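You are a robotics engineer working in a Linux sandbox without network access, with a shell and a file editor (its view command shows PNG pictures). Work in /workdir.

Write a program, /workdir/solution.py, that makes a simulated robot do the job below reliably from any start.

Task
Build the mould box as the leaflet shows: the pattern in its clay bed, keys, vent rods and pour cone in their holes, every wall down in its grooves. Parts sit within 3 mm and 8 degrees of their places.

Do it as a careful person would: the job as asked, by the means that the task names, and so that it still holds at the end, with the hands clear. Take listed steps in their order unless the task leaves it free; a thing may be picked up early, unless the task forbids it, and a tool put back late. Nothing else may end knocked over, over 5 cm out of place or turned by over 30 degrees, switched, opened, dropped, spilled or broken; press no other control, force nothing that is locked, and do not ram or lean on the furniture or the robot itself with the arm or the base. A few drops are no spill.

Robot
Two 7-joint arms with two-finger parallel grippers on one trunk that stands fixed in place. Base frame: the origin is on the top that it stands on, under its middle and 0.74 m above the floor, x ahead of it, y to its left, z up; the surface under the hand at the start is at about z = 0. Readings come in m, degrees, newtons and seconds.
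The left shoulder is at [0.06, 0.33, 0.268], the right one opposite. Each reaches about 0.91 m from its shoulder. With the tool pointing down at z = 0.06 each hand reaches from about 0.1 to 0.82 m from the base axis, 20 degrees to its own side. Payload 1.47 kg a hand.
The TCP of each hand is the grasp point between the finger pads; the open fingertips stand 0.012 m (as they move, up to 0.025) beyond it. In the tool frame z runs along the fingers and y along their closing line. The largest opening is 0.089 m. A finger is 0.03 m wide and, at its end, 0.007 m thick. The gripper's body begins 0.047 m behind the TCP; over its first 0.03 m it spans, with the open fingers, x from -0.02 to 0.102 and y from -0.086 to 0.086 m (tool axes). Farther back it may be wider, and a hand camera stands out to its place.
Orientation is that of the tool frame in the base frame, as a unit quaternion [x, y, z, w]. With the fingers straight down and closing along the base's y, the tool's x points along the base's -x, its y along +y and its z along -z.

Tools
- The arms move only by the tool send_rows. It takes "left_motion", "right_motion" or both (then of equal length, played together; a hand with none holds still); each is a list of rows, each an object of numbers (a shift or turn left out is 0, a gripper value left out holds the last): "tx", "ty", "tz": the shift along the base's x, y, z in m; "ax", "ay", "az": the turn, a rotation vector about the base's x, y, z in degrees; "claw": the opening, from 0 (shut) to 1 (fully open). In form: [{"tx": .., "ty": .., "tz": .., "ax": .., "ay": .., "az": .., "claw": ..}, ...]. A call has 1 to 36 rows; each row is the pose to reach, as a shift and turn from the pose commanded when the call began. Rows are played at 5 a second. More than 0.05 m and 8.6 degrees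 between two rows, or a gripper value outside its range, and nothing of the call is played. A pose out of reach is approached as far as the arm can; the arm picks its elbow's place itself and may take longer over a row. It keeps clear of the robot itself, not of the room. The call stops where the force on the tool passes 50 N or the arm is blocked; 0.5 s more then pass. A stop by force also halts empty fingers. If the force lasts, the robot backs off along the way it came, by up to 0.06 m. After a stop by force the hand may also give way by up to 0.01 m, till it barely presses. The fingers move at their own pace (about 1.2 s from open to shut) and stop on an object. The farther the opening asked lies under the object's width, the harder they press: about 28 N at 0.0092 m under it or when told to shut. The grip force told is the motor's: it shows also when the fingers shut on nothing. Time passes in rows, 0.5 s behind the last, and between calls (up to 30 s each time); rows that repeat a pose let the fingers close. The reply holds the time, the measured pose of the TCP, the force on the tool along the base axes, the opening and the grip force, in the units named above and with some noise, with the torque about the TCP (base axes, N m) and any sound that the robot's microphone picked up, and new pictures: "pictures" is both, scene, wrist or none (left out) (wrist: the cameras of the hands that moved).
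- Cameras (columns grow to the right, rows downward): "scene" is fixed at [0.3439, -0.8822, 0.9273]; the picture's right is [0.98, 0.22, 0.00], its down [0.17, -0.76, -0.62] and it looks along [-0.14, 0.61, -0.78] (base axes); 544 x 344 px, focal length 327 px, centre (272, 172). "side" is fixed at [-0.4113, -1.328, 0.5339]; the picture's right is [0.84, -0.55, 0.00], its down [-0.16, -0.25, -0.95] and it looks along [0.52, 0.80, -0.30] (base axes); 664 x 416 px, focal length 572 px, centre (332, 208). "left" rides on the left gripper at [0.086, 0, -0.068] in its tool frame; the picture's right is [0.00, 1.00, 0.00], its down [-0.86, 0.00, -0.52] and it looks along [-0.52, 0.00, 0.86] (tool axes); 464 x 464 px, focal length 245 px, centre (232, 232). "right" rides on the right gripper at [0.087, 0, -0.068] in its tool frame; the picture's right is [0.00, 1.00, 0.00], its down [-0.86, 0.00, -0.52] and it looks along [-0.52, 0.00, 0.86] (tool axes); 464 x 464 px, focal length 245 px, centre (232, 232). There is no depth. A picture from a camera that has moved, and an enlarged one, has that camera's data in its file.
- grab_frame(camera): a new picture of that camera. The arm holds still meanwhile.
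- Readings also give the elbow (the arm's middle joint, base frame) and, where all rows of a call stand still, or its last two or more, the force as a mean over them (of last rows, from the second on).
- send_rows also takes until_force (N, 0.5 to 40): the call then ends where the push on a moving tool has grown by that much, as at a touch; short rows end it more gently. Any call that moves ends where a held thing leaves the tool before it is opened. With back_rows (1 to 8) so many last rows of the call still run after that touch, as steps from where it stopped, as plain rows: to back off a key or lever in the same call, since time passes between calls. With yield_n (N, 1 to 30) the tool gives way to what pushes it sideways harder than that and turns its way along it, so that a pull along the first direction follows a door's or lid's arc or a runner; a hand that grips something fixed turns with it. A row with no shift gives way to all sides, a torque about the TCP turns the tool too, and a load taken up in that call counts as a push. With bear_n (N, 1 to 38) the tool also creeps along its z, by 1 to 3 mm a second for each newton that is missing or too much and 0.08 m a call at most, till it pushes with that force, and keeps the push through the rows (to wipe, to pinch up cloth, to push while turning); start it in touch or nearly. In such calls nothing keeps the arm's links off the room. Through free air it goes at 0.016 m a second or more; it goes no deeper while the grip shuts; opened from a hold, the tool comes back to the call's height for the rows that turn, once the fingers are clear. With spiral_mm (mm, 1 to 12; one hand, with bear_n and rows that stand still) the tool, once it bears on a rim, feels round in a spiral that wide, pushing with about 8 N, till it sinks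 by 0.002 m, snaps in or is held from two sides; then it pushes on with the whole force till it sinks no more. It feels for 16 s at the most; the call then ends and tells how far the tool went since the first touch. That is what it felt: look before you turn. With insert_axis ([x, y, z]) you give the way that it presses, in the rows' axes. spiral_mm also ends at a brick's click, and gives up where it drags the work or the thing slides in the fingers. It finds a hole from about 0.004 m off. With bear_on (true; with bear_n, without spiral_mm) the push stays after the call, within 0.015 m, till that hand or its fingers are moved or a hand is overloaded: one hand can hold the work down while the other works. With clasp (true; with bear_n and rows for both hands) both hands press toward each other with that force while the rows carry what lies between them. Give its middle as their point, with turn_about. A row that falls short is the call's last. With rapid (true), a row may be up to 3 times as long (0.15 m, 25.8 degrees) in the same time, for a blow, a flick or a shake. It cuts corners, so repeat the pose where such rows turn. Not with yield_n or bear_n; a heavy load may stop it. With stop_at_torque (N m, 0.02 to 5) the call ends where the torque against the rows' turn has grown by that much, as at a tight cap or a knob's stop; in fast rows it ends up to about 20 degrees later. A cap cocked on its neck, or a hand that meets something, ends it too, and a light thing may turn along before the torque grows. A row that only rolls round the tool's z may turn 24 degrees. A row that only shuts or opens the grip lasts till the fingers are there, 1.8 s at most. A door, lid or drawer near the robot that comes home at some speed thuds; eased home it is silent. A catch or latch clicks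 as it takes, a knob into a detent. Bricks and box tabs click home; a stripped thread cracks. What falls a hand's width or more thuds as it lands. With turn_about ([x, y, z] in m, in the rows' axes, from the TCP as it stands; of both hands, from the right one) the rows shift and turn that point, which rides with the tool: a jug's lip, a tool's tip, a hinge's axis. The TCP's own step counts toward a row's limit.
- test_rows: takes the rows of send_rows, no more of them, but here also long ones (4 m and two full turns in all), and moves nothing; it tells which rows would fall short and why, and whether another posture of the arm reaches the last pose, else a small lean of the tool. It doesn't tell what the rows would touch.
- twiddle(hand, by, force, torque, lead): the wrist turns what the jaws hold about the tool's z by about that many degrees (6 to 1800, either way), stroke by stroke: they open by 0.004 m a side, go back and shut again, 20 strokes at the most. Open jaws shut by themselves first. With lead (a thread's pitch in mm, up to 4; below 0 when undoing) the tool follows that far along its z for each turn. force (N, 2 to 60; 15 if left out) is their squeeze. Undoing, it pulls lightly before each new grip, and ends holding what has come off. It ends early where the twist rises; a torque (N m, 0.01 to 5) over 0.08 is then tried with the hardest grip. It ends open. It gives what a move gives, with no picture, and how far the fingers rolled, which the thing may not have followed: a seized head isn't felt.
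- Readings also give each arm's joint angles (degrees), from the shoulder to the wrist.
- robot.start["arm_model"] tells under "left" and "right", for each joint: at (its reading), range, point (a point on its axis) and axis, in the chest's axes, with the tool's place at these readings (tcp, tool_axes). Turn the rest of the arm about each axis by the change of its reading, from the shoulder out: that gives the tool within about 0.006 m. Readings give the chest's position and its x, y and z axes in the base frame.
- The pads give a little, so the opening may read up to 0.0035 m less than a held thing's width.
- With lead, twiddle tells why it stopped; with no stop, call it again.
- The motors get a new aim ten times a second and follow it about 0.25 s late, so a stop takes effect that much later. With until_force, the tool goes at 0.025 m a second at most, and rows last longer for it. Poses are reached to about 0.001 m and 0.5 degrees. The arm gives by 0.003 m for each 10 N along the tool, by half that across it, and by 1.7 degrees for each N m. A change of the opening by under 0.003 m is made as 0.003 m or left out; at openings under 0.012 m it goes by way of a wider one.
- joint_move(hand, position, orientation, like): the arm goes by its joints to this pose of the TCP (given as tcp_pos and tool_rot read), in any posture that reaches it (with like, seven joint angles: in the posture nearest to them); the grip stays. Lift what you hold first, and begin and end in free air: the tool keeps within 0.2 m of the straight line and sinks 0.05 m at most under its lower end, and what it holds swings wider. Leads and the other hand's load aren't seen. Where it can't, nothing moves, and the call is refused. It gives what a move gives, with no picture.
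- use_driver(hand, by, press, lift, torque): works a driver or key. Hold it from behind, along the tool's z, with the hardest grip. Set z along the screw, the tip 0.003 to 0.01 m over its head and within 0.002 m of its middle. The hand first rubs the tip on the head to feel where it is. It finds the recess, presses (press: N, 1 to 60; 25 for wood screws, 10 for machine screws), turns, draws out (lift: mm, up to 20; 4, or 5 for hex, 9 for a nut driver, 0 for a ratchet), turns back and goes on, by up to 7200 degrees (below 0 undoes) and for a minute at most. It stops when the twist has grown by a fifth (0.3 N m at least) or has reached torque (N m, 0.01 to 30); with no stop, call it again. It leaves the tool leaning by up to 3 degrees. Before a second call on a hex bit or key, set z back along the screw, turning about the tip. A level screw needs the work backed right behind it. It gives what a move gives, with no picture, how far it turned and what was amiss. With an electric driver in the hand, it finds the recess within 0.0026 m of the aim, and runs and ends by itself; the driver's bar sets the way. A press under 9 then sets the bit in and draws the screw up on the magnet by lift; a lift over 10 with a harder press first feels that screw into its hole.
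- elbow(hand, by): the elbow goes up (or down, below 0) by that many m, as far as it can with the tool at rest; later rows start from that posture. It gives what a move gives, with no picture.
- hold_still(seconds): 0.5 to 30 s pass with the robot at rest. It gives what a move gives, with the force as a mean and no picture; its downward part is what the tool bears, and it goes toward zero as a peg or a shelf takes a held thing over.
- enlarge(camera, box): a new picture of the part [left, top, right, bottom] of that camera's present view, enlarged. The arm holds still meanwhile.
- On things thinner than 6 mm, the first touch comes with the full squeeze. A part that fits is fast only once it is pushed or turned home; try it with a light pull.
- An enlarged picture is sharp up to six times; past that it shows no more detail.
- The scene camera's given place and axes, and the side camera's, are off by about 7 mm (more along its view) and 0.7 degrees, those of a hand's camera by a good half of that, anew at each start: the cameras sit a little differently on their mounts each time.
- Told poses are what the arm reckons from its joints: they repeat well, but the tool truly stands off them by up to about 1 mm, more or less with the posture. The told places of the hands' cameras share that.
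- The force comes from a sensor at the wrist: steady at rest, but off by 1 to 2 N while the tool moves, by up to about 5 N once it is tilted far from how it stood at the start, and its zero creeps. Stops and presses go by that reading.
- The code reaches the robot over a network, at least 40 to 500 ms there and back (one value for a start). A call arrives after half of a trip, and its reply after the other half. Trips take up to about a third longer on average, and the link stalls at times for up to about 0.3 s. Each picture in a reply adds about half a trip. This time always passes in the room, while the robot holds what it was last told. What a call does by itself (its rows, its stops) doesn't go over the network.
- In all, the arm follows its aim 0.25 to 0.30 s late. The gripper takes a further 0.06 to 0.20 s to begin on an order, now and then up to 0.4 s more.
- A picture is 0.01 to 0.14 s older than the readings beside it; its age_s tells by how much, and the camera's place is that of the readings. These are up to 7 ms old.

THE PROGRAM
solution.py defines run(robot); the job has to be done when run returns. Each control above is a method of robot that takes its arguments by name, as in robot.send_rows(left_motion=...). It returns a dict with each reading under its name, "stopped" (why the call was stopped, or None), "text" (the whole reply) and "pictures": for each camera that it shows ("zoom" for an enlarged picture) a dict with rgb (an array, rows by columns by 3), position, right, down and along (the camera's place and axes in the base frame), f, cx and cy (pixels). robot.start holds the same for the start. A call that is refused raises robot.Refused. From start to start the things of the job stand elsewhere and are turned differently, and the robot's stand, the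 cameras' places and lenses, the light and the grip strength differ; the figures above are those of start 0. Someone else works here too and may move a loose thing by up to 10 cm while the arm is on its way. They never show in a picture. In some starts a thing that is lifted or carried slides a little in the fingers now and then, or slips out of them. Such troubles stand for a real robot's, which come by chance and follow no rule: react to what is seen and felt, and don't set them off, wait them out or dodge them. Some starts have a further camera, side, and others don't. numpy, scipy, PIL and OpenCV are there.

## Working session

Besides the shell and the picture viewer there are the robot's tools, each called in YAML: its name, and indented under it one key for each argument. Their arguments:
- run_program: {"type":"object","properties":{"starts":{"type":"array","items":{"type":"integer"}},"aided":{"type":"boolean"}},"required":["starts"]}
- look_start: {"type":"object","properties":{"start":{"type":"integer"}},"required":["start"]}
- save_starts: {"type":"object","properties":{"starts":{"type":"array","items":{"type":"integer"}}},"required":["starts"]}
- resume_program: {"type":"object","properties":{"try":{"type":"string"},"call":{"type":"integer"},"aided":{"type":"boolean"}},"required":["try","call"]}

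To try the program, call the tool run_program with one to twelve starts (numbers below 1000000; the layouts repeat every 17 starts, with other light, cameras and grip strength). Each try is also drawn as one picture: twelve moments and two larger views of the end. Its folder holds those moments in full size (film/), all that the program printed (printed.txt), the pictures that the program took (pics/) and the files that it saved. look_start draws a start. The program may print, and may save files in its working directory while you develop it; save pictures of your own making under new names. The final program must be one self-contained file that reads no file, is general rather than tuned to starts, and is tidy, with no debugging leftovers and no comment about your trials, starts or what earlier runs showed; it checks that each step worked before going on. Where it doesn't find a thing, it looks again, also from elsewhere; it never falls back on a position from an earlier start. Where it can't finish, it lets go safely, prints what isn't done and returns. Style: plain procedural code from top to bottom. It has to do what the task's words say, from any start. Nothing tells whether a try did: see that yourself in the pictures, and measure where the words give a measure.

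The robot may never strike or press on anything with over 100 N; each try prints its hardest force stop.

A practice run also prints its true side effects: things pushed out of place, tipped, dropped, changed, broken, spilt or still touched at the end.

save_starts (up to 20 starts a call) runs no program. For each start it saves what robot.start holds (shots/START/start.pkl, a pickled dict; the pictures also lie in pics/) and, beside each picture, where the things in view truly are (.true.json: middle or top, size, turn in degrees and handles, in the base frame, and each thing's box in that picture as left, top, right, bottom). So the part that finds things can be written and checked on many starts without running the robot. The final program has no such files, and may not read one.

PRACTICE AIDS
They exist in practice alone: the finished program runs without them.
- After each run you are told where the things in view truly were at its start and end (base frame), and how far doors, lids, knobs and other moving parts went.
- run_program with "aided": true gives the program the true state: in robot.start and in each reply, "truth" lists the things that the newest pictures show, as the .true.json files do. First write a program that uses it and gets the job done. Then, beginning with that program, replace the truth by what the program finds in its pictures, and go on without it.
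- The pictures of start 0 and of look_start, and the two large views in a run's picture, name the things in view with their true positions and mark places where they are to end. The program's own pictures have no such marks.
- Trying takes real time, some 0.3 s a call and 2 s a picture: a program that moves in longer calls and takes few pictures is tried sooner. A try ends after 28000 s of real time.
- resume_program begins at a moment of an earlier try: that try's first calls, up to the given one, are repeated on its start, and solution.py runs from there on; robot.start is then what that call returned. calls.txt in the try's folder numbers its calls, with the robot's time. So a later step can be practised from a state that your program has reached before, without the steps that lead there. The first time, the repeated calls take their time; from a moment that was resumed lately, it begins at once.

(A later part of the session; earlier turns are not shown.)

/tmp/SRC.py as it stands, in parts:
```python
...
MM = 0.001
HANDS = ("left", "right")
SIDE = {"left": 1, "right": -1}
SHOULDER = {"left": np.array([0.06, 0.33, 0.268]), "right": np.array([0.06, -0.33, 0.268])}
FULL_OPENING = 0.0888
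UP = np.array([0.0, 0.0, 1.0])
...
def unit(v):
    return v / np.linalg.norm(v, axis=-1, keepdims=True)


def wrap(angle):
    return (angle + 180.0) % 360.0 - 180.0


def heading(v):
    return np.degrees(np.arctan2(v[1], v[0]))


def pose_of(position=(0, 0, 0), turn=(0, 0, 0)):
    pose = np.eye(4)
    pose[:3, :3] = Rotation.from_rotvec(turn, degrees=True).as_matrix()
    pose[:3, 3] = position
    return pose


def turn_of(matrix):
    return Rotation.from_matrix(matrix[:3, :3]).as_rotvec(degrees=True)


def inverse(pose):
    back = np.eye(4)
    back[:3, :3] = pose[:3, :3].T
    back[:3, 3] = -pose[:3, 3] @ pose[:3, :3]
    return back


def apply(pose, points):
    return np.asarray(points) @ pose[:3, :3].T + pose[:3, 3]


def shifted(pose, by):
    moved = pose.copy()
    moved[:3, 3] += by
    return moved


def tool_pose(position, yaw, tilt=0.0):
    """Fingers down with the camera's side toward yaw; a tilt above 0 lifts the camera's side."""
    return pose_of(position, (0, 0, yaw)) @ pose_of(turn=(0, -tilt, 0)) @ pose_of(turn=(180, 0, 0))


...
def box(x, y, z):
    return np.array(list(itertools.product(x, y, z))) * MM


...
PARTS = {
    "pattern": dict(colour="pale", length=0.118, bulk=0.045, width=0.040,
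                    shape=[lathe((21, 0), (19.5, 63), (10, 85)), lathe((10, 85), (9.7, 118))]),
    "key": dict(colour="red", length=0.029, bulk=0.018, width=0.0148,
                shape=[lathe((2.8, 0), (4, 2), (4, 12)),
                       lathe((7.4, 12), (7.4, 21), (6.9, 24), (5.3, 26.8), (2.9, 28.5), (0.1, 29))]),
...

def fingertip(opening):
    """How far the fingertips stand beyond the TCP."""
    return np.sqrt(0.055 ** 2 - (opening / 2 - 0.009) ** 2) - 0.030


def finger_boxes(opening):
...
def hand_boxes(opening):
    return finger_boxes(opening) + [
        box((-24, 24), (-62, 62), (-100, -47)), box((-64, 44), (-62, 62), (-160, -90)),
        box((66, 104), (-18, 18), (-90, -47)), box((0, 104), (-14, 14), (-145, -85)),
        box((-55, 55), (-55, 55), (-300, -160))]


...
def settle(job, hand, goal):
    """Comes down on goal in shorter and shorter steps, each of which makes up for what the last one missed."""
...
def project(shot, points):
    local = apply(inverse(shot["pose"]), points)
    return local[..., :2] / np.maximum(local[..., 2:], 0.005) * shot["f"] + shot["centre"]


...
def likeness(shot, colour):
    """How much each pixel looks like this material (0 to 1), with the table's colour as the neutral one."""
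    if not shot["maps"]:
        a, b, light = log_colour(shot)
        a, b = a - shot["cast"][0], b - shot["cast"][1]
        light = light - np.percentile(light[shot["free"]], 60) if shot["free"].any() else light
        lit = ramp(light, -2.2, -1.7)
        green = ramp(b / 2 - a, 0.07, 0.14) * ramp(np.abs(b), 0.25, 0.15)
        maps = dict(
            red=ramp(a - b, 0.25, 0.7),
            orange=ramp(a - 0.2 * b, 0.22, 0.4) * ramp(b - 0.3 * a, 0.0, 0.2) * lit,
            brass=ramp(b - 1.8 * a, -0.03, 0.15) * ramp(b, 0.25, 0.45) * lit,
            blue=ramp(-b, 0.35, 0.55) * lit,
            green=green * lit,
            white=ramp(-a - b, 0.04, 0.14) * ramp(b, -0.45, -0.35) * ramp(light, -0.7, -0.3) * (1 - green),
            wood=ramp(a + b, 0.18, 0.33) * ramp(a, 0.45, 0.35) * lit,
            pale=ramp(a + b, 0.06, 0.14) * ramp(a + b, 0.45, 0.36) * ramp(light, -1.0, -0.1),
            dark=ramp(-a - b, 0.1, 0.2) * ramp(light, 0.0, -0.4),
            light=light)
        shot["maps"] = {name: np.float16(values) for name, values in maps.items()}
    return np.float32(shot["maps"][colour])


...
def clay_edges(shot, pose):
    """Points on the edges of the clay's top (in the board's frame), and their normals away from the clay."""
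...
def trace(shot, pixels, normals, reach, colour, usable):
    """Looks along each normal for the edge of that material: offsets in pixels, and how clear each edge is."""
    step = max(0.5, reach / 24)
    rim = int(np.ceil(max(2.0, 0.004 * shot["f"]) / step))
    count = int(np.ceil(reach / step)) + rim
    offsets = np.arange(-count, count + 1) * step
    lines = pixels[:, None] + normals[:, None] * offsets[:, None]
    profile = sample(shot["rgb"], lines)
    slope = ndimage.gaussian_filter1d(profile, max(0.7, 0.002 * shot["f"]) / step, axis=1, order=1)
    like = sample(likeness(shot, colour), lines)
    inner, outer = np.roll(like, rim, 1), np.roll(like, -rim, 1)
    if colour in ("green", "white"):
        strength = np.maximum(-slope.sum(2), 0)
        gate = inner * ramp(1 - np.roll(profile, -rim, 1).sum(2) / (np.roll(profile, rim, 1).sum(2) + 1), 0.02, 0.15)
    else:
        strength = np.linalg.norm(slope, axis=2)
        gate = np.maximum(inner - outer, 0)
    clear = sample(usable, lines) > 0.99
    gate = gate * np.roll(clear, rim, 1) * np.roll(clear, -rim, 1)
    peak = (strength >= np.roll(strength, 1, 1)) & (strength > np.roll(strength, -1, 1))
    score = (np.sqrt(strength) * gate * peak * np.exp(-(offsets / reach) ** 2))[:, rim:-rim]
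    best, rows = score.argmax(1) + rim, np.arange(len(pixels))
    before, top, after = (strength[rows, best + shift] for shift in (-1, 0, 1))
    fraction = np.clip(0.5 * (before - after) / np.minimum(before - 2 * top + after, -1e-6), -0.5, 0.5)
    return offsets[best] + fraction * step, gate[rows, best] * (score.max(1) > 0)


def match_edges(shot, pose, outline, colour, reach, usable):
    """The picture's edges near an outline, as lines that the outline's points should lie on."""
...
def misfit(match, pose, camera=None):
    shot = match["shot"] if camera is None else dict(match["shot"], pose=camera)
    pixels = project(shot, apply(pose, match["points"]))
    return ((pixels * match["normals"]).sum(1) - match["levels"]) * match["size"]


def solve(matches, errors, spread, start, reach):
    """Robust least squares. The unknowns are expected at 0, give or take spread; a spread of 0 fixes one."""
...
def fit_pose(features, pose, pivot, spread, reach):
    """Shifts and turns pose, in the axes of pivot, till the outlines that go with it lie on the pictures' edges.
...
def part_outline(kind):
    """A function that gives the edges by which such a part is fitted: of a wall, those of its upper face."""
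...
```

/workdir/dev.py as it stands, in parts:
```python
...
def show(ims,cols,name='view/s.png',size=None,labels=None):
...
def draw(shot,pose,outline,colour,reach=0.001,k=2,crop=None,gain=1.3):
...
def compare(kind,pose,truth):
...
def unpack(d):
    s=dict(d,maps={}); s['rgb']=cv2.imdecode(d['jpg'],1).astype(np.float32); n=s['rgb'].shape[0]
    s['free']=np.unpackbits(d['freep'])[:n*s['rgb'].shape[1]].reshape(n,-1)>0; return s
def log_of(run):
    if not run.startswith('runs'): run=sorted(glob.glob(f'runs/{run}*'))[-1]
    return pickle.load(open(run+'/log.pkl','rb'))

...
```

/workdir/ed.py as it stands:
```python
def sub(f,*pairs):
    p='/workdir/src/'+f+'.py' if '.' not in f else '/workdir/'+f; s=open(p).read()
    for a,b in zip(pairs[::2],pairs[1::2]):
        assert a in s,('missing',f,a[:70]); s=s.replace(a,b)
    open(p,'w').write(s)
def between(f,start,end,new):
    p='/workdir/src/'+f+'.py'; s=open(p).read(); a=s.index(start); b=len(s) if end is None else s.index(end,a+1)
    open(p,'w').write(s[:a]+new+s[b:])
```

View /workdir/view/s.png

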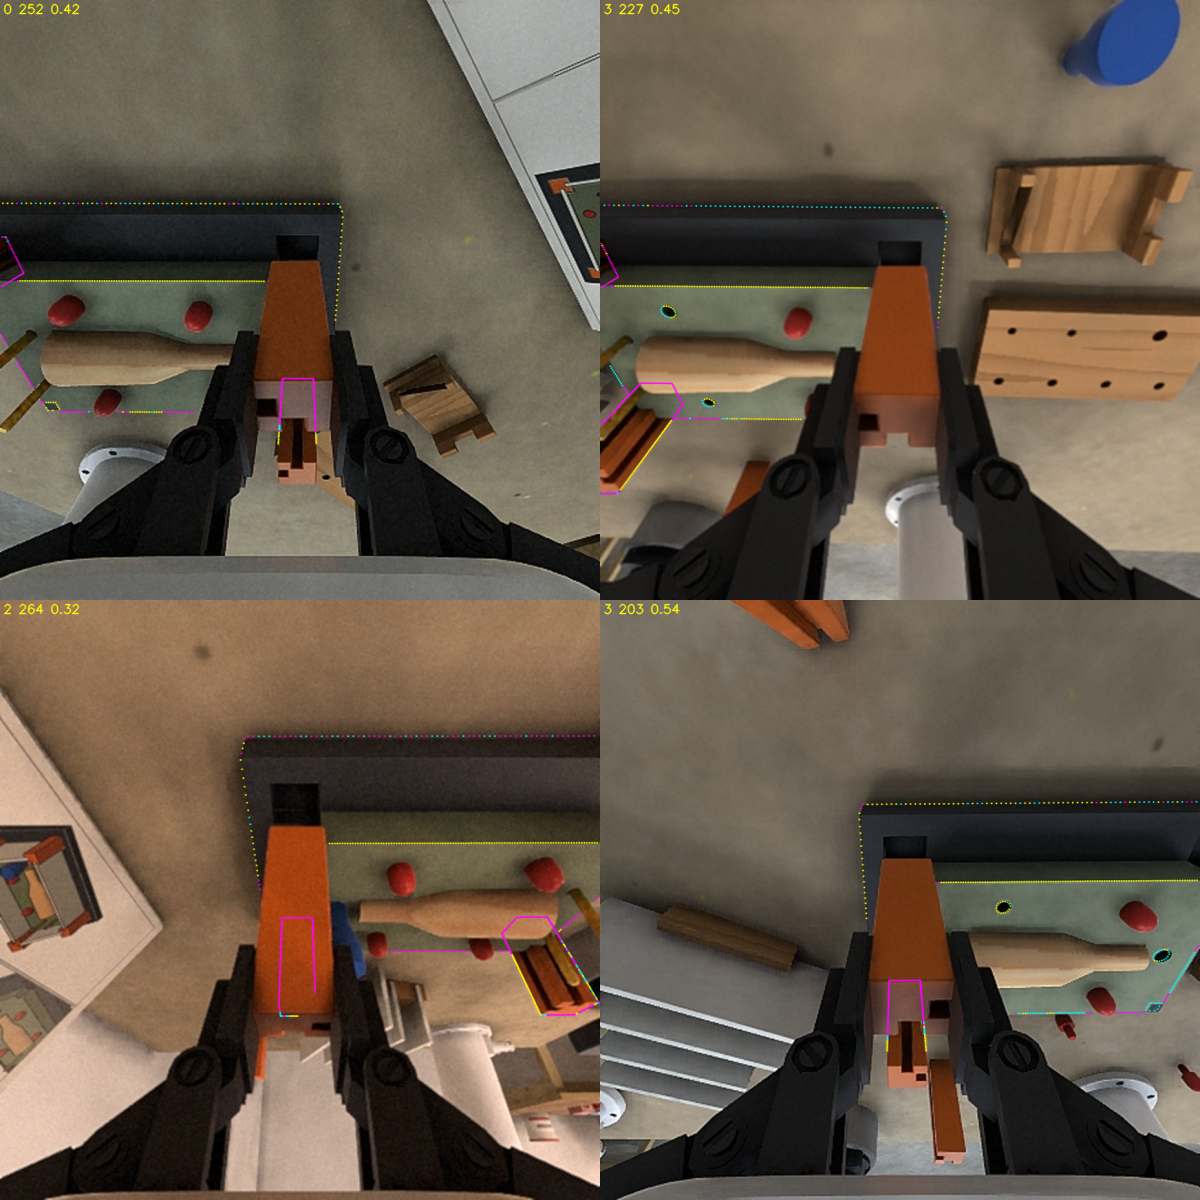

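```bash
cd /workdir && cp -r src src_v1
cat > src/c_motion.py <<'EOF'


# ---------------------------------------------------------------- moving the arms

class Trouble(Exception):
    """A step did not work."""


def note(job, reply):
    job["now"].update({name: value for name, value in reply.items() if name.startswith(HANDS)})
    return reply


def measured(job, hand):
    pose = pose_of(job["now"][hand + "_tcp_pos"])
    pose[:3, :3] = Rotation.from_quat(job["now"][hand + "_tool_rot"]).as_matrix()
    return pose


def opening_of(job, hand):
    return job["now"][hand + "_gripper_width"]


def rows_for(start, poses, opening=None):
    claw = {} if opening is None else {"claw": float(np.clip(opening / FULL_OPENING, 0, 1))}
    steps = [np.r_[pose[:3, 3] - start[:3, 3], turn_of(pose @ inverse(start))].tolist() for pose in poses]
    return [dict(zip(("tx", "ty", "tz", "ax", "ay", "az"), step), **claw) for step in steps]


def straight(start, goal, step=0.04):
    shift, turn = gap_between(start, goal)
    count = int(max(shift / step, turn / 7.5)) + 1
    return [blend(start, goal, part) for part in np.arange(1, count + 1) / count]


def send(job, hand, poses, opening=None, **options):
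    """Moves the tool through these poses in one call; returns why it stopped, or None.

    Rows count from the pose last commanded. That is kept as the hand's aim, and held close to the readings.
    """
    rows = rows_for(job["aim"][hand], poses, opening)
    stopped = note(job, job["robot"].send_rows(**{hand + "_motion": rows}, **options))["stopped"]
    arrived = not stopped and is_near(measured(job, hand), poses[-1], 0.002, 1.5)
    job["aim"][hand] = blend(poses[-1], measured(job, hand), 0.2 if arrived else 1.0)
    return stopped


def follow(job, hand, poses, opening=None):
    """Moves the tool through these poses in free air and checks that it got there."""
    for part in np.array_split(np.arange(len(poses)), len(poses) // 30 + 1):
        stopped = send(job, hand, straight(job["aim"][hand], poses[part[0]]) + [poses[i] for i in part[1:]], opening)
        if stopped:
            raise Trouble(f"the {hand} arm was {stopped}")
        if not is_near(measured(job, hand), poses[part[-1]], 0.006, 3):
            job["refused"].append((hand, poses[-1]))
            raise Trouble(f"the {hand} arm fell short")


def move(job, hand, goal, opening=None, step=0.04):
    follow(job, hand, straight(job["aim"][hand], goal, step), opening)


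def rise(job, hand, by, step=0.04):
    move(job, hand, shifted(job["aim"][hand], UP * by), step=step)


def feel(job, hand, goal, force):
    """Moves slowly toward goal till the tool meets that force; returns how far above goal it ends."""
    start = job["aim"][hand]
    stopped = send(job, hand, straight(start, goal, max(0.005, gap_between(start, goal)[0] / 34)), until_force=force)
    if not stopped and not is_near(measured(job, hand), goal, 0.004, 3):
        job["refused"].append((hand, goal))
        raise Trouble(f"the {hand} arm fell short")
    return measured(job, hand)[2, 3] - goal[2, 3]


def set_opening(job, hand, opening):
    send(job, hand, [job["aim"][hand]] * 3, opening)


def around_base(hand, pose):
    """A pose as seen from the arm's base: radius, bearing, height, the hand's turn from the bearing, its tilt."""
    offset = pose[:3, 3] - SHOULDER[hand]
    yaw = heading(pose[:3, 1]) + 90.0
    lean = pose[0, 2] * np.cos(np.radians(yaw)) + pose[1, 2] * np.sin(np.radians(yaw))
    return np.array([np.hypot(*offset[:2]), heading(offset), pose[2, 3], wrap(yaw - heading(offset)),
                     np.degrees(np.arctan2(lean, -pose[2, 2]))])


def from_base(hand, radius, bearing, height, turn, tilt):
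    position = apply(pose_of((*SHOULDER[hand][:2], height), (0, 0, bearing)), [radius, 0, 0])
    return tool_pose(position, bearing + turn, tilt)


def sweep(hand, first, last):
    """Poses from one place round the arm's base to another; the wrist never winds past its seam."""
    change = last - first
    length = np.linalg.norm([change[0], change[2], np.radians(change[1]) * max(first[0], last[0])])
    count = int(max(length / 0.045, np.hypot(change[1] + change[3], change[4]) / 8)) + 1
    return [from_base(hand, *(first + change * part)) for part in np.arange(1, count + 1) / count]


def clearance(points, pose, boxes, enough=0.012):
    """The distance from the boxes of a hand in this pose to the nearest point, up to enough."""
    local = apply(inverse(pose), points)
    corners = np.vstack(boxes)
    local = local[((local > corners.min(0) - enough) & (local < corners.max(0) + enough)).all(1)]
    gaps = [np.maximum(np.maximum(piece.min(0) - local, local - piece.max(0)), 0) for piece in boxes]
    return min(np.sqrt((gap ** 2).sum(1).min(initial=enough ** 2)) for gap in gaps)


def route(job, hand, start, goal, wrist=None):
    """Poses up from start, across over everything and down to goal. wrist is the last joint's angle at start."""
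    ends = [around_base(hand, start), around_base(hand, goal)]
    if wrist is not None:
        ends[0][3] = SIDE[hand] * wrist + wrap(ends[0][3] - SIDE[hand] * wrist)
    if is_near(start, goal, 0.02, 15) and abs(ends[1][3] - ends[0][3]) < 90:
        return straight(start, goal)
    tall, boxes = job["fixtures"][job["fixtures"][:, 2] > 0.1], hand_boxes(0.05) + [LOAD_BOX]
    for height in (0.22, 0.26, 0.30, 0.34, 0.38):
        tops = [np.r_[max(end[0], 0.2), end[1], max(end[2], height), end[3:]] for end in ends]
        if all(clearance(tall, pose, boxes) > 0.004 for pose in sweep(hand, *tops)[:-1]):
            break
    stops = [ends[0], tops[0], tops[1], ends[1]]
    poses = [pose for first, last in zip(stops, stops[1:]) if np.abs(last - first).max() > 0.002
             for pose in sweep(hand, first, last)]
    return poses[:-1] + [goal]


def route_from_here(job, hand, goal):
    return route(job, hand, job["aim"][hand], goal, job["now"][hand + "_joint angles"][6])


def in_reach(job, hand, poses, opening=None):
    """Asks the robot whether the arm can follow these poses from where it is."""
    chosen = [poses[i] for i in np.unique(np.linspace(0, len(poses) - 1, 36).round().astype(int))]
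    try:
        reply = job["robot"].test_rows(**{hand + "_motion": rows_for(job["aim"][hand], chosen, opening)})
    except job["robot"].Refused:
        DEV('test refused', n=len(poses))  #dev
        return False
    if "fall short" in reply["text"]: DEV('test', hand=hand, end=around_base(hand, poses[-1]), rows=len(chosen), why=reply["text"][reply["text"].find('('):][:70].replace('\n', ' '))  #dev
    return "fall short" not in reply["text"]


def station(hand, bearing, radius=0.37, height=0.38, turn=-90, tilt=15):
    """A high pose from which a hand looks at the table; bearing and turn count toward the arm's own side."""
    return from_base(hand, radius, bearing * SIDE[hand], height, turn * SIDE[hand], tilt)


def park(job, hand):
    rest = station(hand, 70, 0.33, 0.36, tilt=0)
    if not is_near(measured(job, hand), rest, 0.02, 180):
        follow(job, hand, route_from_here(job, hand, rest))


def other(hand):
    return HANDS[1 - HANDS.index(hand)]


def travel(job, hand, goal, opening=None):
    """Takes the hand to goal over the top of everything, with the other arm out of the way."""
    park(job, other(hand))
    follow(job, hand, route_from_here(job, hand, goal), opening)
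    job["working"] = hand
EOF
python3 - <<'EOF'
from ed import *
between('a_head','def tool_pose',None,'''def gap_between(first, second):
    """How far two poses lie apart, and by how many degrees they are turned."""
    cosine = (np.trace(first[:3, :3].T @ second[:3, :3]) - 1) / 2
    return np.linalg.norm(second[:3, 3] - first[:3, 3]), np.degrees(np.arccos(np.clip(cosine, -1, 1)))


def is_near(first, second, shift, turn):
    return all(np.less_equal(gap_between(first, second), (shift, turn)))


def blend(first, second, part):
    pose = pose_of(turn=turn_of(second @ inverse(first)) * part) @ first
    pose[:3, 3] = first[:3, 3] + (second[:3, 3] - first[:3, 3]) * part
    return pose


def tool_pose(position, yaw, tilt=0.0):
    """Fingers down with the camera's side toward yaw; a tilt above 0 lifts the camera's side."""
    return pose_of(position, (0, 0, yaw)) @ pose_of(turn=(0, -tilt, 0)) @ pose_of(turn=(180, 0, 0))
''')
sub('b_model','''def fingertip(opening):''','''# The room that a held part may take, in the tool's frame.
LOAD_BOX = box((-95, 95), (-22, 22), (0, 100))


def fingertip(opening):''')
EOF
python3 -c "
from dev import *
for h in HANDS:
  for v in ([.3,20,.1,40,35],[.5,-60,.2,-120,-50]):
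    print(around_base(h,from_base(h,*v)).round(3))
"
```

```text
[ 0.3 20.   0.1 40.  35. ]
[   0.5  -60.     0.2 -120.   -50. ]
[ 0.3 20.   0.1 40.  35. ]
[   0.5  -60.     0.2 -120.   -50. ]
```

```bash
cd /workdir && cat > t6.py <<'EOF'
from dev import *
def see(close, kind, pose, spread, grip_z):
    tool=close['tool']; ahead=unit(np.cross(tool[:3,1],-UP))
    pivot=pose_of(apply(tool,[0,0,0.02])); pivot[:3,:3]=np.c_[ahead,np.cross(-UP,ahead),-UP]
    fits=[]
    F=[(close,np.ones_like(close['free']) if not MASK else close['free'],part_outline(kind),PARTS[kind]['colour'])]
    for slide in np.arange(0,.03,.005):
        p,s=fit_pose(F,shifted(pose,-UP*slide),pivot,spread,.004)
        fits.append((s-0.5*slide,p,slide))
    s,p,sl=max(fits,key=lambda f:f[0])
    return p,s,pivot,[round(f[0],2) for f in fits]
MASK=int(sys.argv[1]) if sys.argv[1:] else 0
for r in (0,3,4,5,6):
    L=log_of(f'011_start{r}')
    for l in L:
        if l['tag']=='held':
            s=unpack(l['shot']); k=l['kind']
            p,sc,pv,al=see(s,k,l['before'],[.0007,.0007,.003,.3,1,.3],0)
            c=compare(k,l['before'],l['truth'])
            if np.abs(c[0]).max()>50: continue
            m=inverse(pv)@p@inverse(l['before'])@pv
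            print(r,l['n'],k[:6],(m[:3,3]*1000).round(1),turn_of(m).round(1),'true slide',c[0][2],al if abs(c[0][2])>2 or abs(m[2,3])>.0015 else al[:1])
EOF
python3 t6.py 0 | cut -c1-130
```

```text
0 55 patter [0.4 0.1 0.2] [ 0.  -0.3 -0.4] true slide 0.2 [np.float64(0.83)]
0 74 key [0.3 0.3 0.7] [-0.  -0.1 -0. ] true slide -0.4 [np.float64(0.86)]
0 93 key [-0.1  0.3  0.2] [ 0.  -0.3 -0. ] true slide 0.1 [np.float64(0.87)]
0 112 key [0.  0.4 1. ] [-0.  -0.2 -0. ] true slide 0.6 [np.float64(0.88)]
0 131 key [-0.3  0.1  0.3] [-0.  -0.1  0. ] true slide -0.6 [np.float64(0.96)]
0 150 rod [-0.1  0.2  0.4] [ 0. -0. -0.] true slide 0.1 [np.float64(0.64)]
0 169 rod [ 0.2  0.4 15.7] [-0.2  0.1 -0. ] true slide 15.8 [np.float64(0.46), np.float64(0.57), np.float64(0.76), np.float64(0.75
0 188 cone [ 0.2 -0.3 -0.5] [ 0.1  0.  -0. ] true slide -0.4 [np.float64(0.73)]
0 211 post [-0.2 -0.1  0.9] [ 0.3 -0.4 -0. ] true slide -0.1 [np.float64(0.71)]
0 230 post [-0.9  0.2  0.4] [ 0.4 -0.6 -0. ] true slide 0.0 [np.float64(0.65)]
0 253 post [-0.6  0.1  0.6] [ 0.3 -0.6 -0. ] true slide 0.4 [np.float64(0.72)]
0 281 post [-0.9  0.1  1.3] [ 0.1 -1.  -0. ] true slide 0.4 [np.float64(0.69)]
0 300 short  [-0.2 -0.   0.1] [-0.   0.4  0.1] true slide -0.1 [np.float64(0.77)]
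0 319 short  [-0.3 -0.   0.1] [-0.   0.2  0.2] true slide -0.3 [np.float64(0.87)]
3 55 patter [ 0.1 -0.9 -0. ] [ 0.   0.2 -0.4] true slide -0.2 [np.float64(0.62)]
3 74 key [-0.1 -0.6  0.4] [-0.1 -0.3 -0. ] true slide -0.6 [np.float64(0.87)]
3 101 key [-0.  -0.7  1.4] [-0.1 -0.1 -0. ] true slide 0.0 [np.float64(0.87)]
3 129 rod [-0.1 -0.8  0.3] [-0.2 -0.1 -0. ] true slide -0.0 [np.float64(0.7)]
3 148 rod [-0.1 -0.8 -0. ] [-0.2 -0.1 -0. ] true slide -0.4 [np.float64(0.71)]
3 180 post [ 0.2 -0.6  3. ] [-0.6  0.2 -0. ] true slide 1.0 [np.float64(0.68), np.float64(0.69), np.float64(0.55), np.float64(0.47
3 204 post [-0.1 -0.5  2. ] [-0.1 -0.6 -0. ] true slide 0.3 [np.float64(0.69), np.float64(0.7), np.float64(0.71), np.float64(0.61)
3 228 post [ 0.2 -0.6  2.9] [-0.5 -0.5 -0. ] true slide 0.2 [np.float64(0.79), np.float64(0.79), np.float64(0.8), np.float64(0.57)
3 251 post [-1.  -0.4  6.7] [-0.1 -2.7 -0. ] true slide 0.4 [np.float64(0.6), np.float64(0.69), np.float64(0.64), np.float64(0.43)
3 270 short  [ 0.1 -1.   0.4] [-0.1  0.7 -0. ] true slide -0.0 [np.float64(0.76)]
3 289 short  [-0.  -1.   0.9] [-0.   0.1 -0. ] true slide 0.1 [np.float64(0.79)]
3 327 long w [-0.2 -1.  -0.2] [-0.   0.5 -0. ] true slide -0.3 [np.float64(0.85)]
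4 59 patter [-0.1  0.5  1. ] [-0.   0.5  0.1] true slide 0.8 [np.float64(0.68)]
4 78 key [-0.4  0.6  1.7] [-0.  -0.4  0. ] true slide 0.2 [np.float64(0.9), np.float64(0.9), np.float64(0.9), np.float64(0.89), np
4 97 key [-0.4  0.6  3.3] [-0.   0.2 -0. ] true slide 0.2 [np.float64(0.94), np.float64(0.94), np.float64(0.94), np.float64(0.94),
4 123 key [-0.6  0.6  0.8] [ 0.  -0.4  0. ] true slide 0.2 [np.float64(0.96)]
4 142 key [-0.2  0.5  1.2] [ 0.1 -0.2 -0. ] true slide 0.4 [np.float64(0.89)]
4 161 rod [-0.2  0.6  0.7] [ 0.1 -0.1  0. ] true slide 0.9 [np.float64(0.71)]
4 180 rod [-0.1  0.5  0.4] [ 0.2 -0.2  0. ] true slide 0.1 [np.float64(0.73)]
4 213 post [0.3 1.1 2.3] [ 0.3 -0.1  0. ] true slide -0.7 [np.float64(0.7), np.float64(0.7), np.float64(0.58), np.float64(0.57), n
4 236 post [-0.7  1.2  4.1] [ 0.3 -0.1 -0. ] true slide 3.4 [np.float64(0.7), np.float64(0.7), np.float64(0.7), np.float64(0.62), 
4 255 post [-0.3  1.   2.5] [ 0.6 -0.6  0. ] true slide -0.2 [np.float64(0.65), np.float64(0.59), np.float64(0.59), np.float64(0.4
4 283 post [-0.   1.   0.9] [ 0.6 -0.2  0. ] true slide -0.1 [np.float64(0.72)]
4 302 short  [-0.   1.4  0.1] [0.1 0.2 0.3] true slide 0.5 [np.float64(0.83)]
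4 321 short  [-0.1  1.4  0.2] [0.1 0.5 0.3] true slide 0.1 [np.float64(0.89)]
4 367 long w [ 0.   1.5 -0.2] [0.1 0.3 0.1] true slide 0.1 [np.float64(0.85)]
5 54 patter [0.1 1.1 1. ] [-0. -0. -0.] true slide 0.7 [np.float64(0.76)]
5 73 key [-0.4  1.   0.6] [ 0.  -0.7  0. ] true slide -0.4 [np.float64(0.85)]
5 92 key [-0.1  1.1  0.8] [ 0.1 -0.2 -0. ] true slide 0.3 [np.float64(0.81)]
5 111 key [-0.3  1.   0.6] [ 0.  -0.6 -0. ] true slide 0.2 [np.float64(0.85)]
5 130 key [-0.3  1.1  0.6] [ 0.  -0.5  0. ] true slide -0.0 [np.float64(0.85)]
5 149 rod [-0.1  1.1  0.3] [ 0.1 -0.2  0. ] true slide -0.0 [np.float64(0.73)]
5 168 rod [-0.2  0.9 -0.1] [ 0.  -0.4  0. ] true slide 0.6 [np.float64(0.58)]
5 187 cone [-0.1  0.6  0.2] [ 0.1 -0.   0. ] true slide -0.0 [np.float64(0.71)]
5 212 post [0.  0.4 3.3] [ 0.2 -0.3  0. ] true slide 2.3 [np.float64(0.66), np.float64(0.71), np.float64(0.7), np.float64(0.67), n
5 235 post [-0.7  0.6  0.6] [ 0.  -0.6 -0. ] true slide -1.0 [np.float64(0.66)]
5 251 post [-0.9  0.3  6.5] [ 0.2 -2.5  0. ] true slide -0.4 [np.float64(0.64), np.float64(0.65), np.float64(0.63), np.float64(0.5
5 270 short  [ 0.1  2.  20.5] [-0.1  0.1 -0.3] true slide 4.2 [np.float64(0.69), np.float64(0.69), np.float64(0.67), np.float64(0.
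5 289 short  [0.  1.6 7.9] [ 0.1  0.1 -0.3] true slide -0.2 [np.float64(0.6), np.float64(0.71), np.float64(0.7), np.float64(0.66),
5 328 long w [-1.   1.2  4. ] [ 0.  -1.9 -0. ] true slide -0.6 [np.float64(0.71), np.float64(0.74), np.float64(0.83), np.float64(0
6 54 patter [-0.2  0.3  0.1] [-0.   0.  -0.1] true slide 0.5 [np.float64(0.65)]
6 73 key [-0.1  0.2  0.4] [-0.  -0.2  0. ] true slide 0.3 [np.float64(0.93)]
6 92 key [-0.3  0.2  0. ] [-0.1 -0.1  0. ] true slide -0.5 [np.float64(0.85)]
6 111 key [-0.1  0.3  0.1] [-0.  -0.3 -0. ] true slide -0.7 [np.float64(0.89)]
6 130 key [-0.2  0.2  0. ] [ 0.2 -0.2  0. ] true slide -0.5 [np.float64(0.93)]
6 153 rod [-0.4  0.1  0.6] [ 0.1 -0.3  0. ] true slide 0.5 [np.float64(0.54)]
6 173 cone [0.2 0.3 0.7] [-0.   0.1  0. ] true slide 0.8 [np.float64(0.74)]
6 195 post [-1.   0.   1.2] [-0.2 -1.2  0. ] true slide 0.3 [np.float64(0.69)]
6 214 post [-0.1 -0.1  1.4] [-0.1 -0.2  0. ] true slide 0.1 [np.float64(0.86)]
6 233 post [-0.7 -0.   1.5] [-0.1 -0.2  0. ] true slide -0.2 [np.float64(0.91)]
6 252 post [-0.6 -0.2  8.5] [-0.1 -1.9  0. ] true slide 0.4 [np.float64(0.53), np.float64(0.52), np.float64(0.59), np.float64(0.43
6 271 short  [-0.  -0.4 10.6] [-0.   0.1 -0. ] true slide 0.1 [np.float64(0.83), np.float64(0.81), np.float64(0.89), np.float64(0.
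6 309 long w [ 0.  -0.1  3.4] [0.  1.1 0.1] true slide 0.5 [np.float64(0.78), np.float64(0.8), np.float64(0.83), np.float64(0.8), 
```

```bash
cd /workdir && python3 -c "
from dev import *
ims=[];lab=[]
for r,n in ((3,251),(4,213),(6,252),(4,97),(5,270),(5,289),(5,328),(6,271)):
    l=[l for l in log_of(f'011_start{r}') if l['tag']=='held' and l['n']==n][0]
    s=unpack(l['shot']); k=l['kind']
    ims.append(draw(s,l['before'],part_outline(k)(s,l['before']),PARTS[k]['colour'])); lab.append(f'{r} {n} f{s[\"f\"]:.0f}')
show(ims,4,size=380,labels=lab)
"
```

```text
(no output)
```

View /workdir/view/s.png

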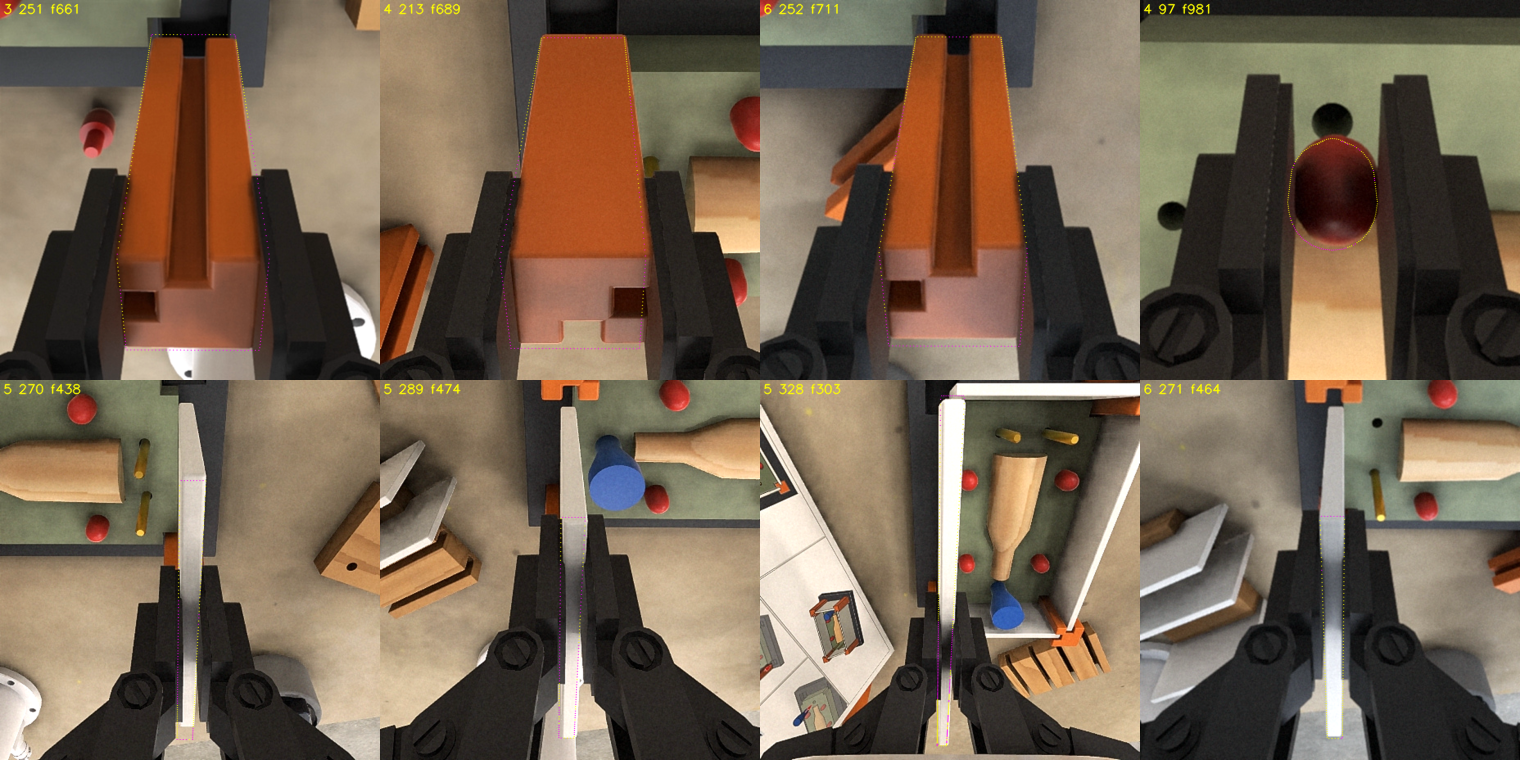

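```bash
cd /workdir && python3 -c "
from dev import *
ims=[];lab=[]
for r,i in ((5,11),(3,11),(0,1)):
    l=[l for l in log_of(f'011_start{r}') if l['tag']=='stations'][0]
    s=unpack(l['shots'][i]); k=4
    im=cv2.resize(np.clip(s['rgb']*2,0,255).astype(np.uint8),None,fx=k,fy=k,interpolation=cv2.INTER_CUBIC)
    for piece in finger_boxes(FULL_OPENING)[1:]:
        uv=project(s,apply(s['tool'],piece))
        cv2.polylines(im,[cv2.convexHull(np.int32(((uv+.5)*k-.5)*8))],True,(255,255,0),1,cv2.LINE_AA,3)
    ims.append(im[260*k:380*k,60*k:404*k]); lab.append(f'{r} {s[\"hand\"]}')
show(ims,1,labels=lab)
"
```

```text
(no output)
```

View /workdir/view/s.png

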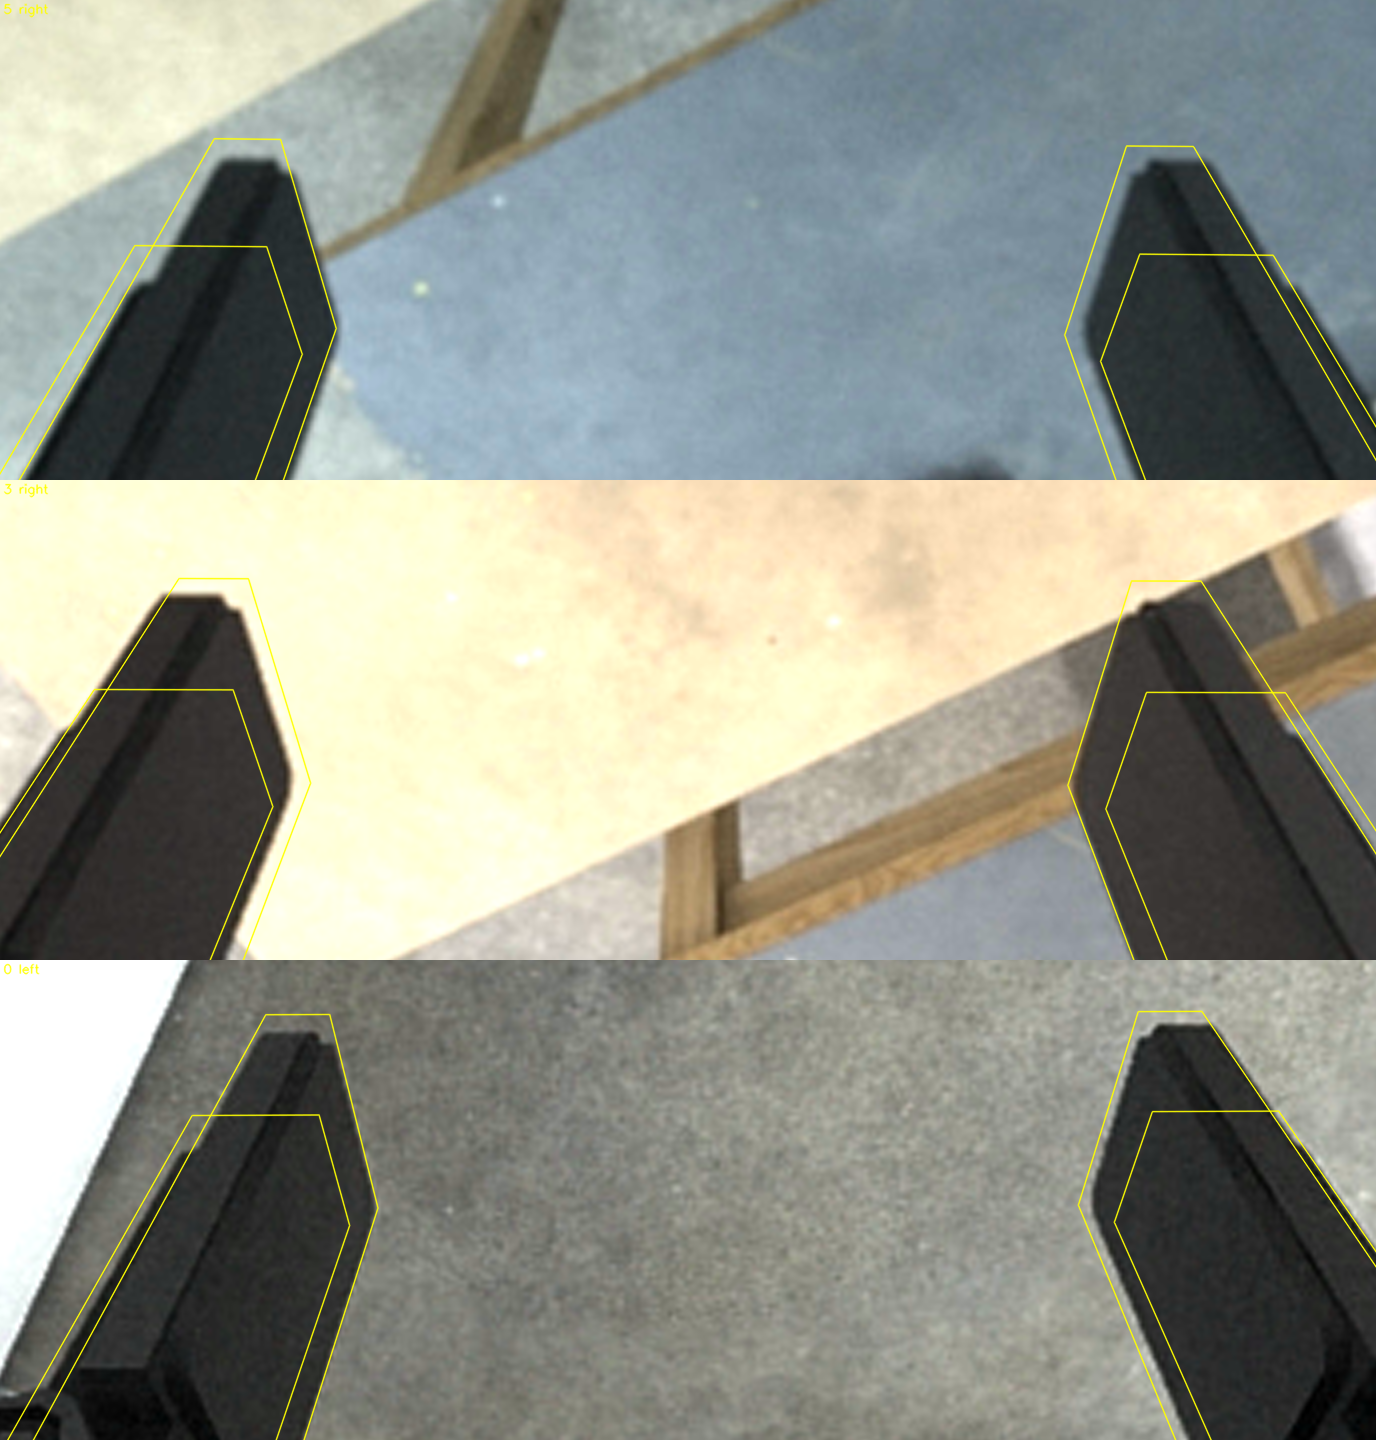

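```bash
cd /workdir && python3 - <<'EOF'
from ed import *
sub('d_vision','''            light=light)''','''            light=light, any=np.ones_like(light))''')
sub('e_fit','if colour in ("green", "white"):','if colour in ("green", "white", "any"):')
EOF
cat > t7.py <<'EOF'
from dev import *
from scipy.optimize import least_squares
def tip_edges(shot,g):
    a,y1,t,b,yi,t2=g
    P=[];N=[]
    for side in (1,-1):
        for p,q in (((a,y1,t-7),(a,y1,t-1)),((a,y1-.7,t),(a,y1-4,t)),((b-2,yi,t2),(-b+2,yi,t2)),((-b,yi,t2-2),(-b,yi,t2-25))):
            pts=np.linspace(p,q,8)*(1,side,1)*MM
            d=np.diff(project(shot,apply(shot['tool'],pts[[0,-1]])),axis=0)[0]
            P.append(pts); N.append(np.tile(unit(np.array([-d[1],d[0]]))*-side,(8,1)))
    return np.vstack(P),np.vstack(N)
S=[]
for r in ('010_start9','011_start0','011_start2','011_start3','011_start4','011_start5','011_start6'):
    L=log_of(r); l=[l for l in L if l['tag']=='stations']
    if not l: continue
    l=l[0]; sh=[unpack(s) for s in l['shots']]
    for h in HANDS:
        own=[s for s in sh if s['hand']==h]
        S.append(dict(r=r,h=h,own=own,close=own[-3:],board=l['board'],mount=inverse(own[0]['told'])@own[0]['pose']))
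g=np.array([15,51.4,11.3,14,44.4,11])
for s in S: s['x']=np.r_[np.zeros(3),s['mount'][:3,3]*1000,turn_of(s['mount']),np.zeros(9)]
def un(s,x): return s['board']@pose_of((x[0]*MM,x[1]*MM,0),(0,0,x[2])),pose_of(x[3:6]*MM,x[6:9])
def match(s,reach):
    b,m=un(s,s['x'])
    for t in s['own']: t['pose']=t['told']@m
    s['mb']=[match_edges(t,shifted(b,s['x'][9+3*i:12+3*i]*MM),clay_edges(t,b),'green',reach,t['free']) for i,t in enumerate(s['close'])]
    s['mf']=[match_edges(t,t['tool'],tip_edges(t,g),'any',reach,np.ones_like(t['free'])) for t in s['own']]
def res(s,x,g,sig=.5):
    b,m=un(s,x); R=[]
    for i,M in enumerate(s['mb']): R.append(misfit(M,shifted(b,x[9+3*i:12+3*i]*MM),M['shot']['told']@m)/MM*np.sqrt(M['weights'])/.4)
    for M in s['mf']:
        R.append(misfit(dict(M,points=tip_edges(M['shot'],g)[0]),M['shot']['tool'],M['shot']['told']@m)/MM*np.sqrt(M['weights'])/.6)
    return np.concatenate(R+[x[9:]/sig,x[6:9]/.5])
for it,reach in enumerate((.003,.002,.001,.001)):
    for s in S:
        match(s,reach); s['x']=least_squares(lambda x:res(s,x,g),s['x'],loss='soft_l1',max_nfev=6).x
    # geometry by Schur complement
    H=np.diag(1/np.array([.01,.5,2,1,.3,2])**2); r0=-H@(g-np.array([15,51.4,11.3,14,44.4,11]))
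    for s in S:
        e=res(s,s['x'],g); w=1/np.sqrt(1+e**2)
        J=np.column_stack([(res(s,s['x']+1e-3*v,g)-e)/1e-3 for v in np.eye(18)]); G=np.column_stack([(res(s,s['x'],g+1e-3*v)-e)/1e-3 for v in np.eye(6)])
        A=J.T@(J*w[:,None]); B=J.T@(G*w[:,None]); K=np.linalg.solve(A,B); s['K']=K
        H+=G.T@(G*w[:,None])-B.T@K; r0-=G.T@(e*w)-K.T@(J.T@(e*w))
    d=np.linalg.solve(H,r0); g=g+d
    for s in S: s['x']=s['x']-s['K']@d
    print(g.round(2))
np.set_printoptions(linewidth=200,suppress=True)
for s in S:
    x=s['x']; b,m=un(s,x); M=s['mf']
    e=np.concatenate([misfit(k,k['shot']['tool'],k['shot']['told']@m)[k['weights']>.5] for k in M])/MM
    print(s['r'],s['h'][0],x[3:6].round(1),x[6:9].round(2),'was',(s['mount'][:3,3]*1000).round(1),turn_of(s['mount']).round(2),'off',x[9:].round(1),'rms',np.median(np.abs(e)).round(2))
print(np.mean([s['x'][3:9] for s in S],0).round(2))
EOF
time python3 t7.py
```

```text
[15.   51.75 10.57 14.87 44.55 11.09]
[15.   51.82 10.51 15.14 44.65 11.14]
[15.   51.82 10.48 15.07 44.63 11.05]
[15.   51.82 10.47 15.08 44.64 11.04]
010_start9 l [2.3 0.6 5. ] [ 0.13  0.04 -0.18] was [2.8 0.3 4.5] [ 0.01 -0.08 -0.13] off [ 0.1 -0.  -0.2  0.1 -0.  -0.5 -0.2  0.1 -0.3] rms 0.06
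010_start9 r [-3.1  0.2  6.4] [ 0.23 -0.17 -0.12] was [-2.9 -0.7  6.1] [ 0.01 -0.21 -0.12] off [ 0.1 -0.   0.2 -0.2  0.1 -0.1  0.1 -0.1 -0.2] rms 0.04
011_start0 l [-4.6  1.8 -1.9] [-0.15 -0.17  0.53] was [-5.1  1.5 -1.9] [-0.2   0.12  0.18] off [ 0.1 -0.1  0.3  0.2  0.   0.1 -0.3  0.1 -0.1] rms 0.04
011_start0 r [2.3 3.2 0.6] [ 0.04 -0.12  0.05] was [2.4 2.3 0.4] [-0.15 -0.07 -0.06] off [-0.2 -0.  -0.1 -0.1 -0.1  0.   0.3  0.1  0.1] rms 0.06
011_start2 l [ 7.3 -0.9  1.9] [ 0.55  0.32 -0.2 ] was [ 7.2 -1.8  2. ] [0.35 0.17 0.06] off [-0.2  0.3  0.1 -0.2 -0.   0.3  0.4 -0.2  0.2] rms 0.04
011_start2 r [ 1.7 -1.5  1.2] [ 0.04  0.2  -0.16] was [ 1.3 -2.2  1.2] [-0.06  0.14  0.14] off [ 0.1  0.2  0.1  0.  -0.4  0.4 -0.2  0.1  0.3] rms 0.04
011_start3 l [-2.4  4.5  5.8] [ 0.35 -0.23  0.32] was [-3.5  3.2  5.3] [-0.02  0.07  0.22] off [ 0.  -0.1  0.2 -0.2 -0.2 -0.2  0.2  0.4 -0.5] rms 0.07
011_start3 r [ 1.2 -1.1  5.7] [ 0.48 -0.37 -0.29] was [-0.  -1.6  5.3] [ 0.33 -0.13 -0.12] off [ 0.1 -0.1 -0.3  0.   0.2 -0.1 -0.2 -0.  -0.3] rms 0.05
011_start4 l [ 1.9 -2.5  0.3] [-0.03  0.36  0.02] was [ 4.2 -3.   0.1] [-0.13 -0.12 -0.15] off [ 0.3  0.2 -0.1  0.1 -0.3 -0.3 -0.5  0.   0.1] rms 0.04
011_start4 r [ -1.1   2.9 -11.7] [ 0.18 -0.21 -0.09] was [ -0.4   3.3 -11.2] [ 0.3  -0.27 -0.31] off [-0.2  0.2  0.6 -0.1 -0.1  0.6  0.3 -0.   0.2] rms 0.09
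011_start5 l [-4.2 -0.6 -4.9] [ 0.07 -0.29  0.19] was [-3.7 -0.3 -5.1] [ 0.12 -0.26 -0.13] off [ 0.1 -0.  -0.2  0.1 -0.  -0.3 -0.2  0.  -0.2] rms 0.04
011_start5 r [-2.5 -7.7  0.5] [-0.07 -0.18  0.03] was [-1.4 -7.5  0.8] [-0.02 -0.29 -0.37] off [ 0.   0.1  0.7 -0.3  0.   0.3  0.2 -0.1 -0.1] rms 0.1
011_start6 l [ 2.3  1.8 -2.1] [ 0.19 -0.09 -0.27] was [ 2.3  1.8 -1.9] [ 0.25 -0.13 -0.1 ] off [ 0.1 -0.1  0.2  0.1  0.2  0.3 -0.2 -0.1  0.2] rms 0.07
011_start6 r [-3.5 -0.4  3.3] [ 0.08  0.53 -0.13] was [-2.5 -0.8  2.8] [-0.01  0.21  0.15] off [ 0.2 -0.2 -0.2 -0.3 -0.  -0.3  0.1  0.2 -0.4] rms 0.03
[-0.18  0.01  0.71  0.15 -0.03 -0.02]
real	0m24.734s
user	0m37.527s
sys	0m0.939s
```

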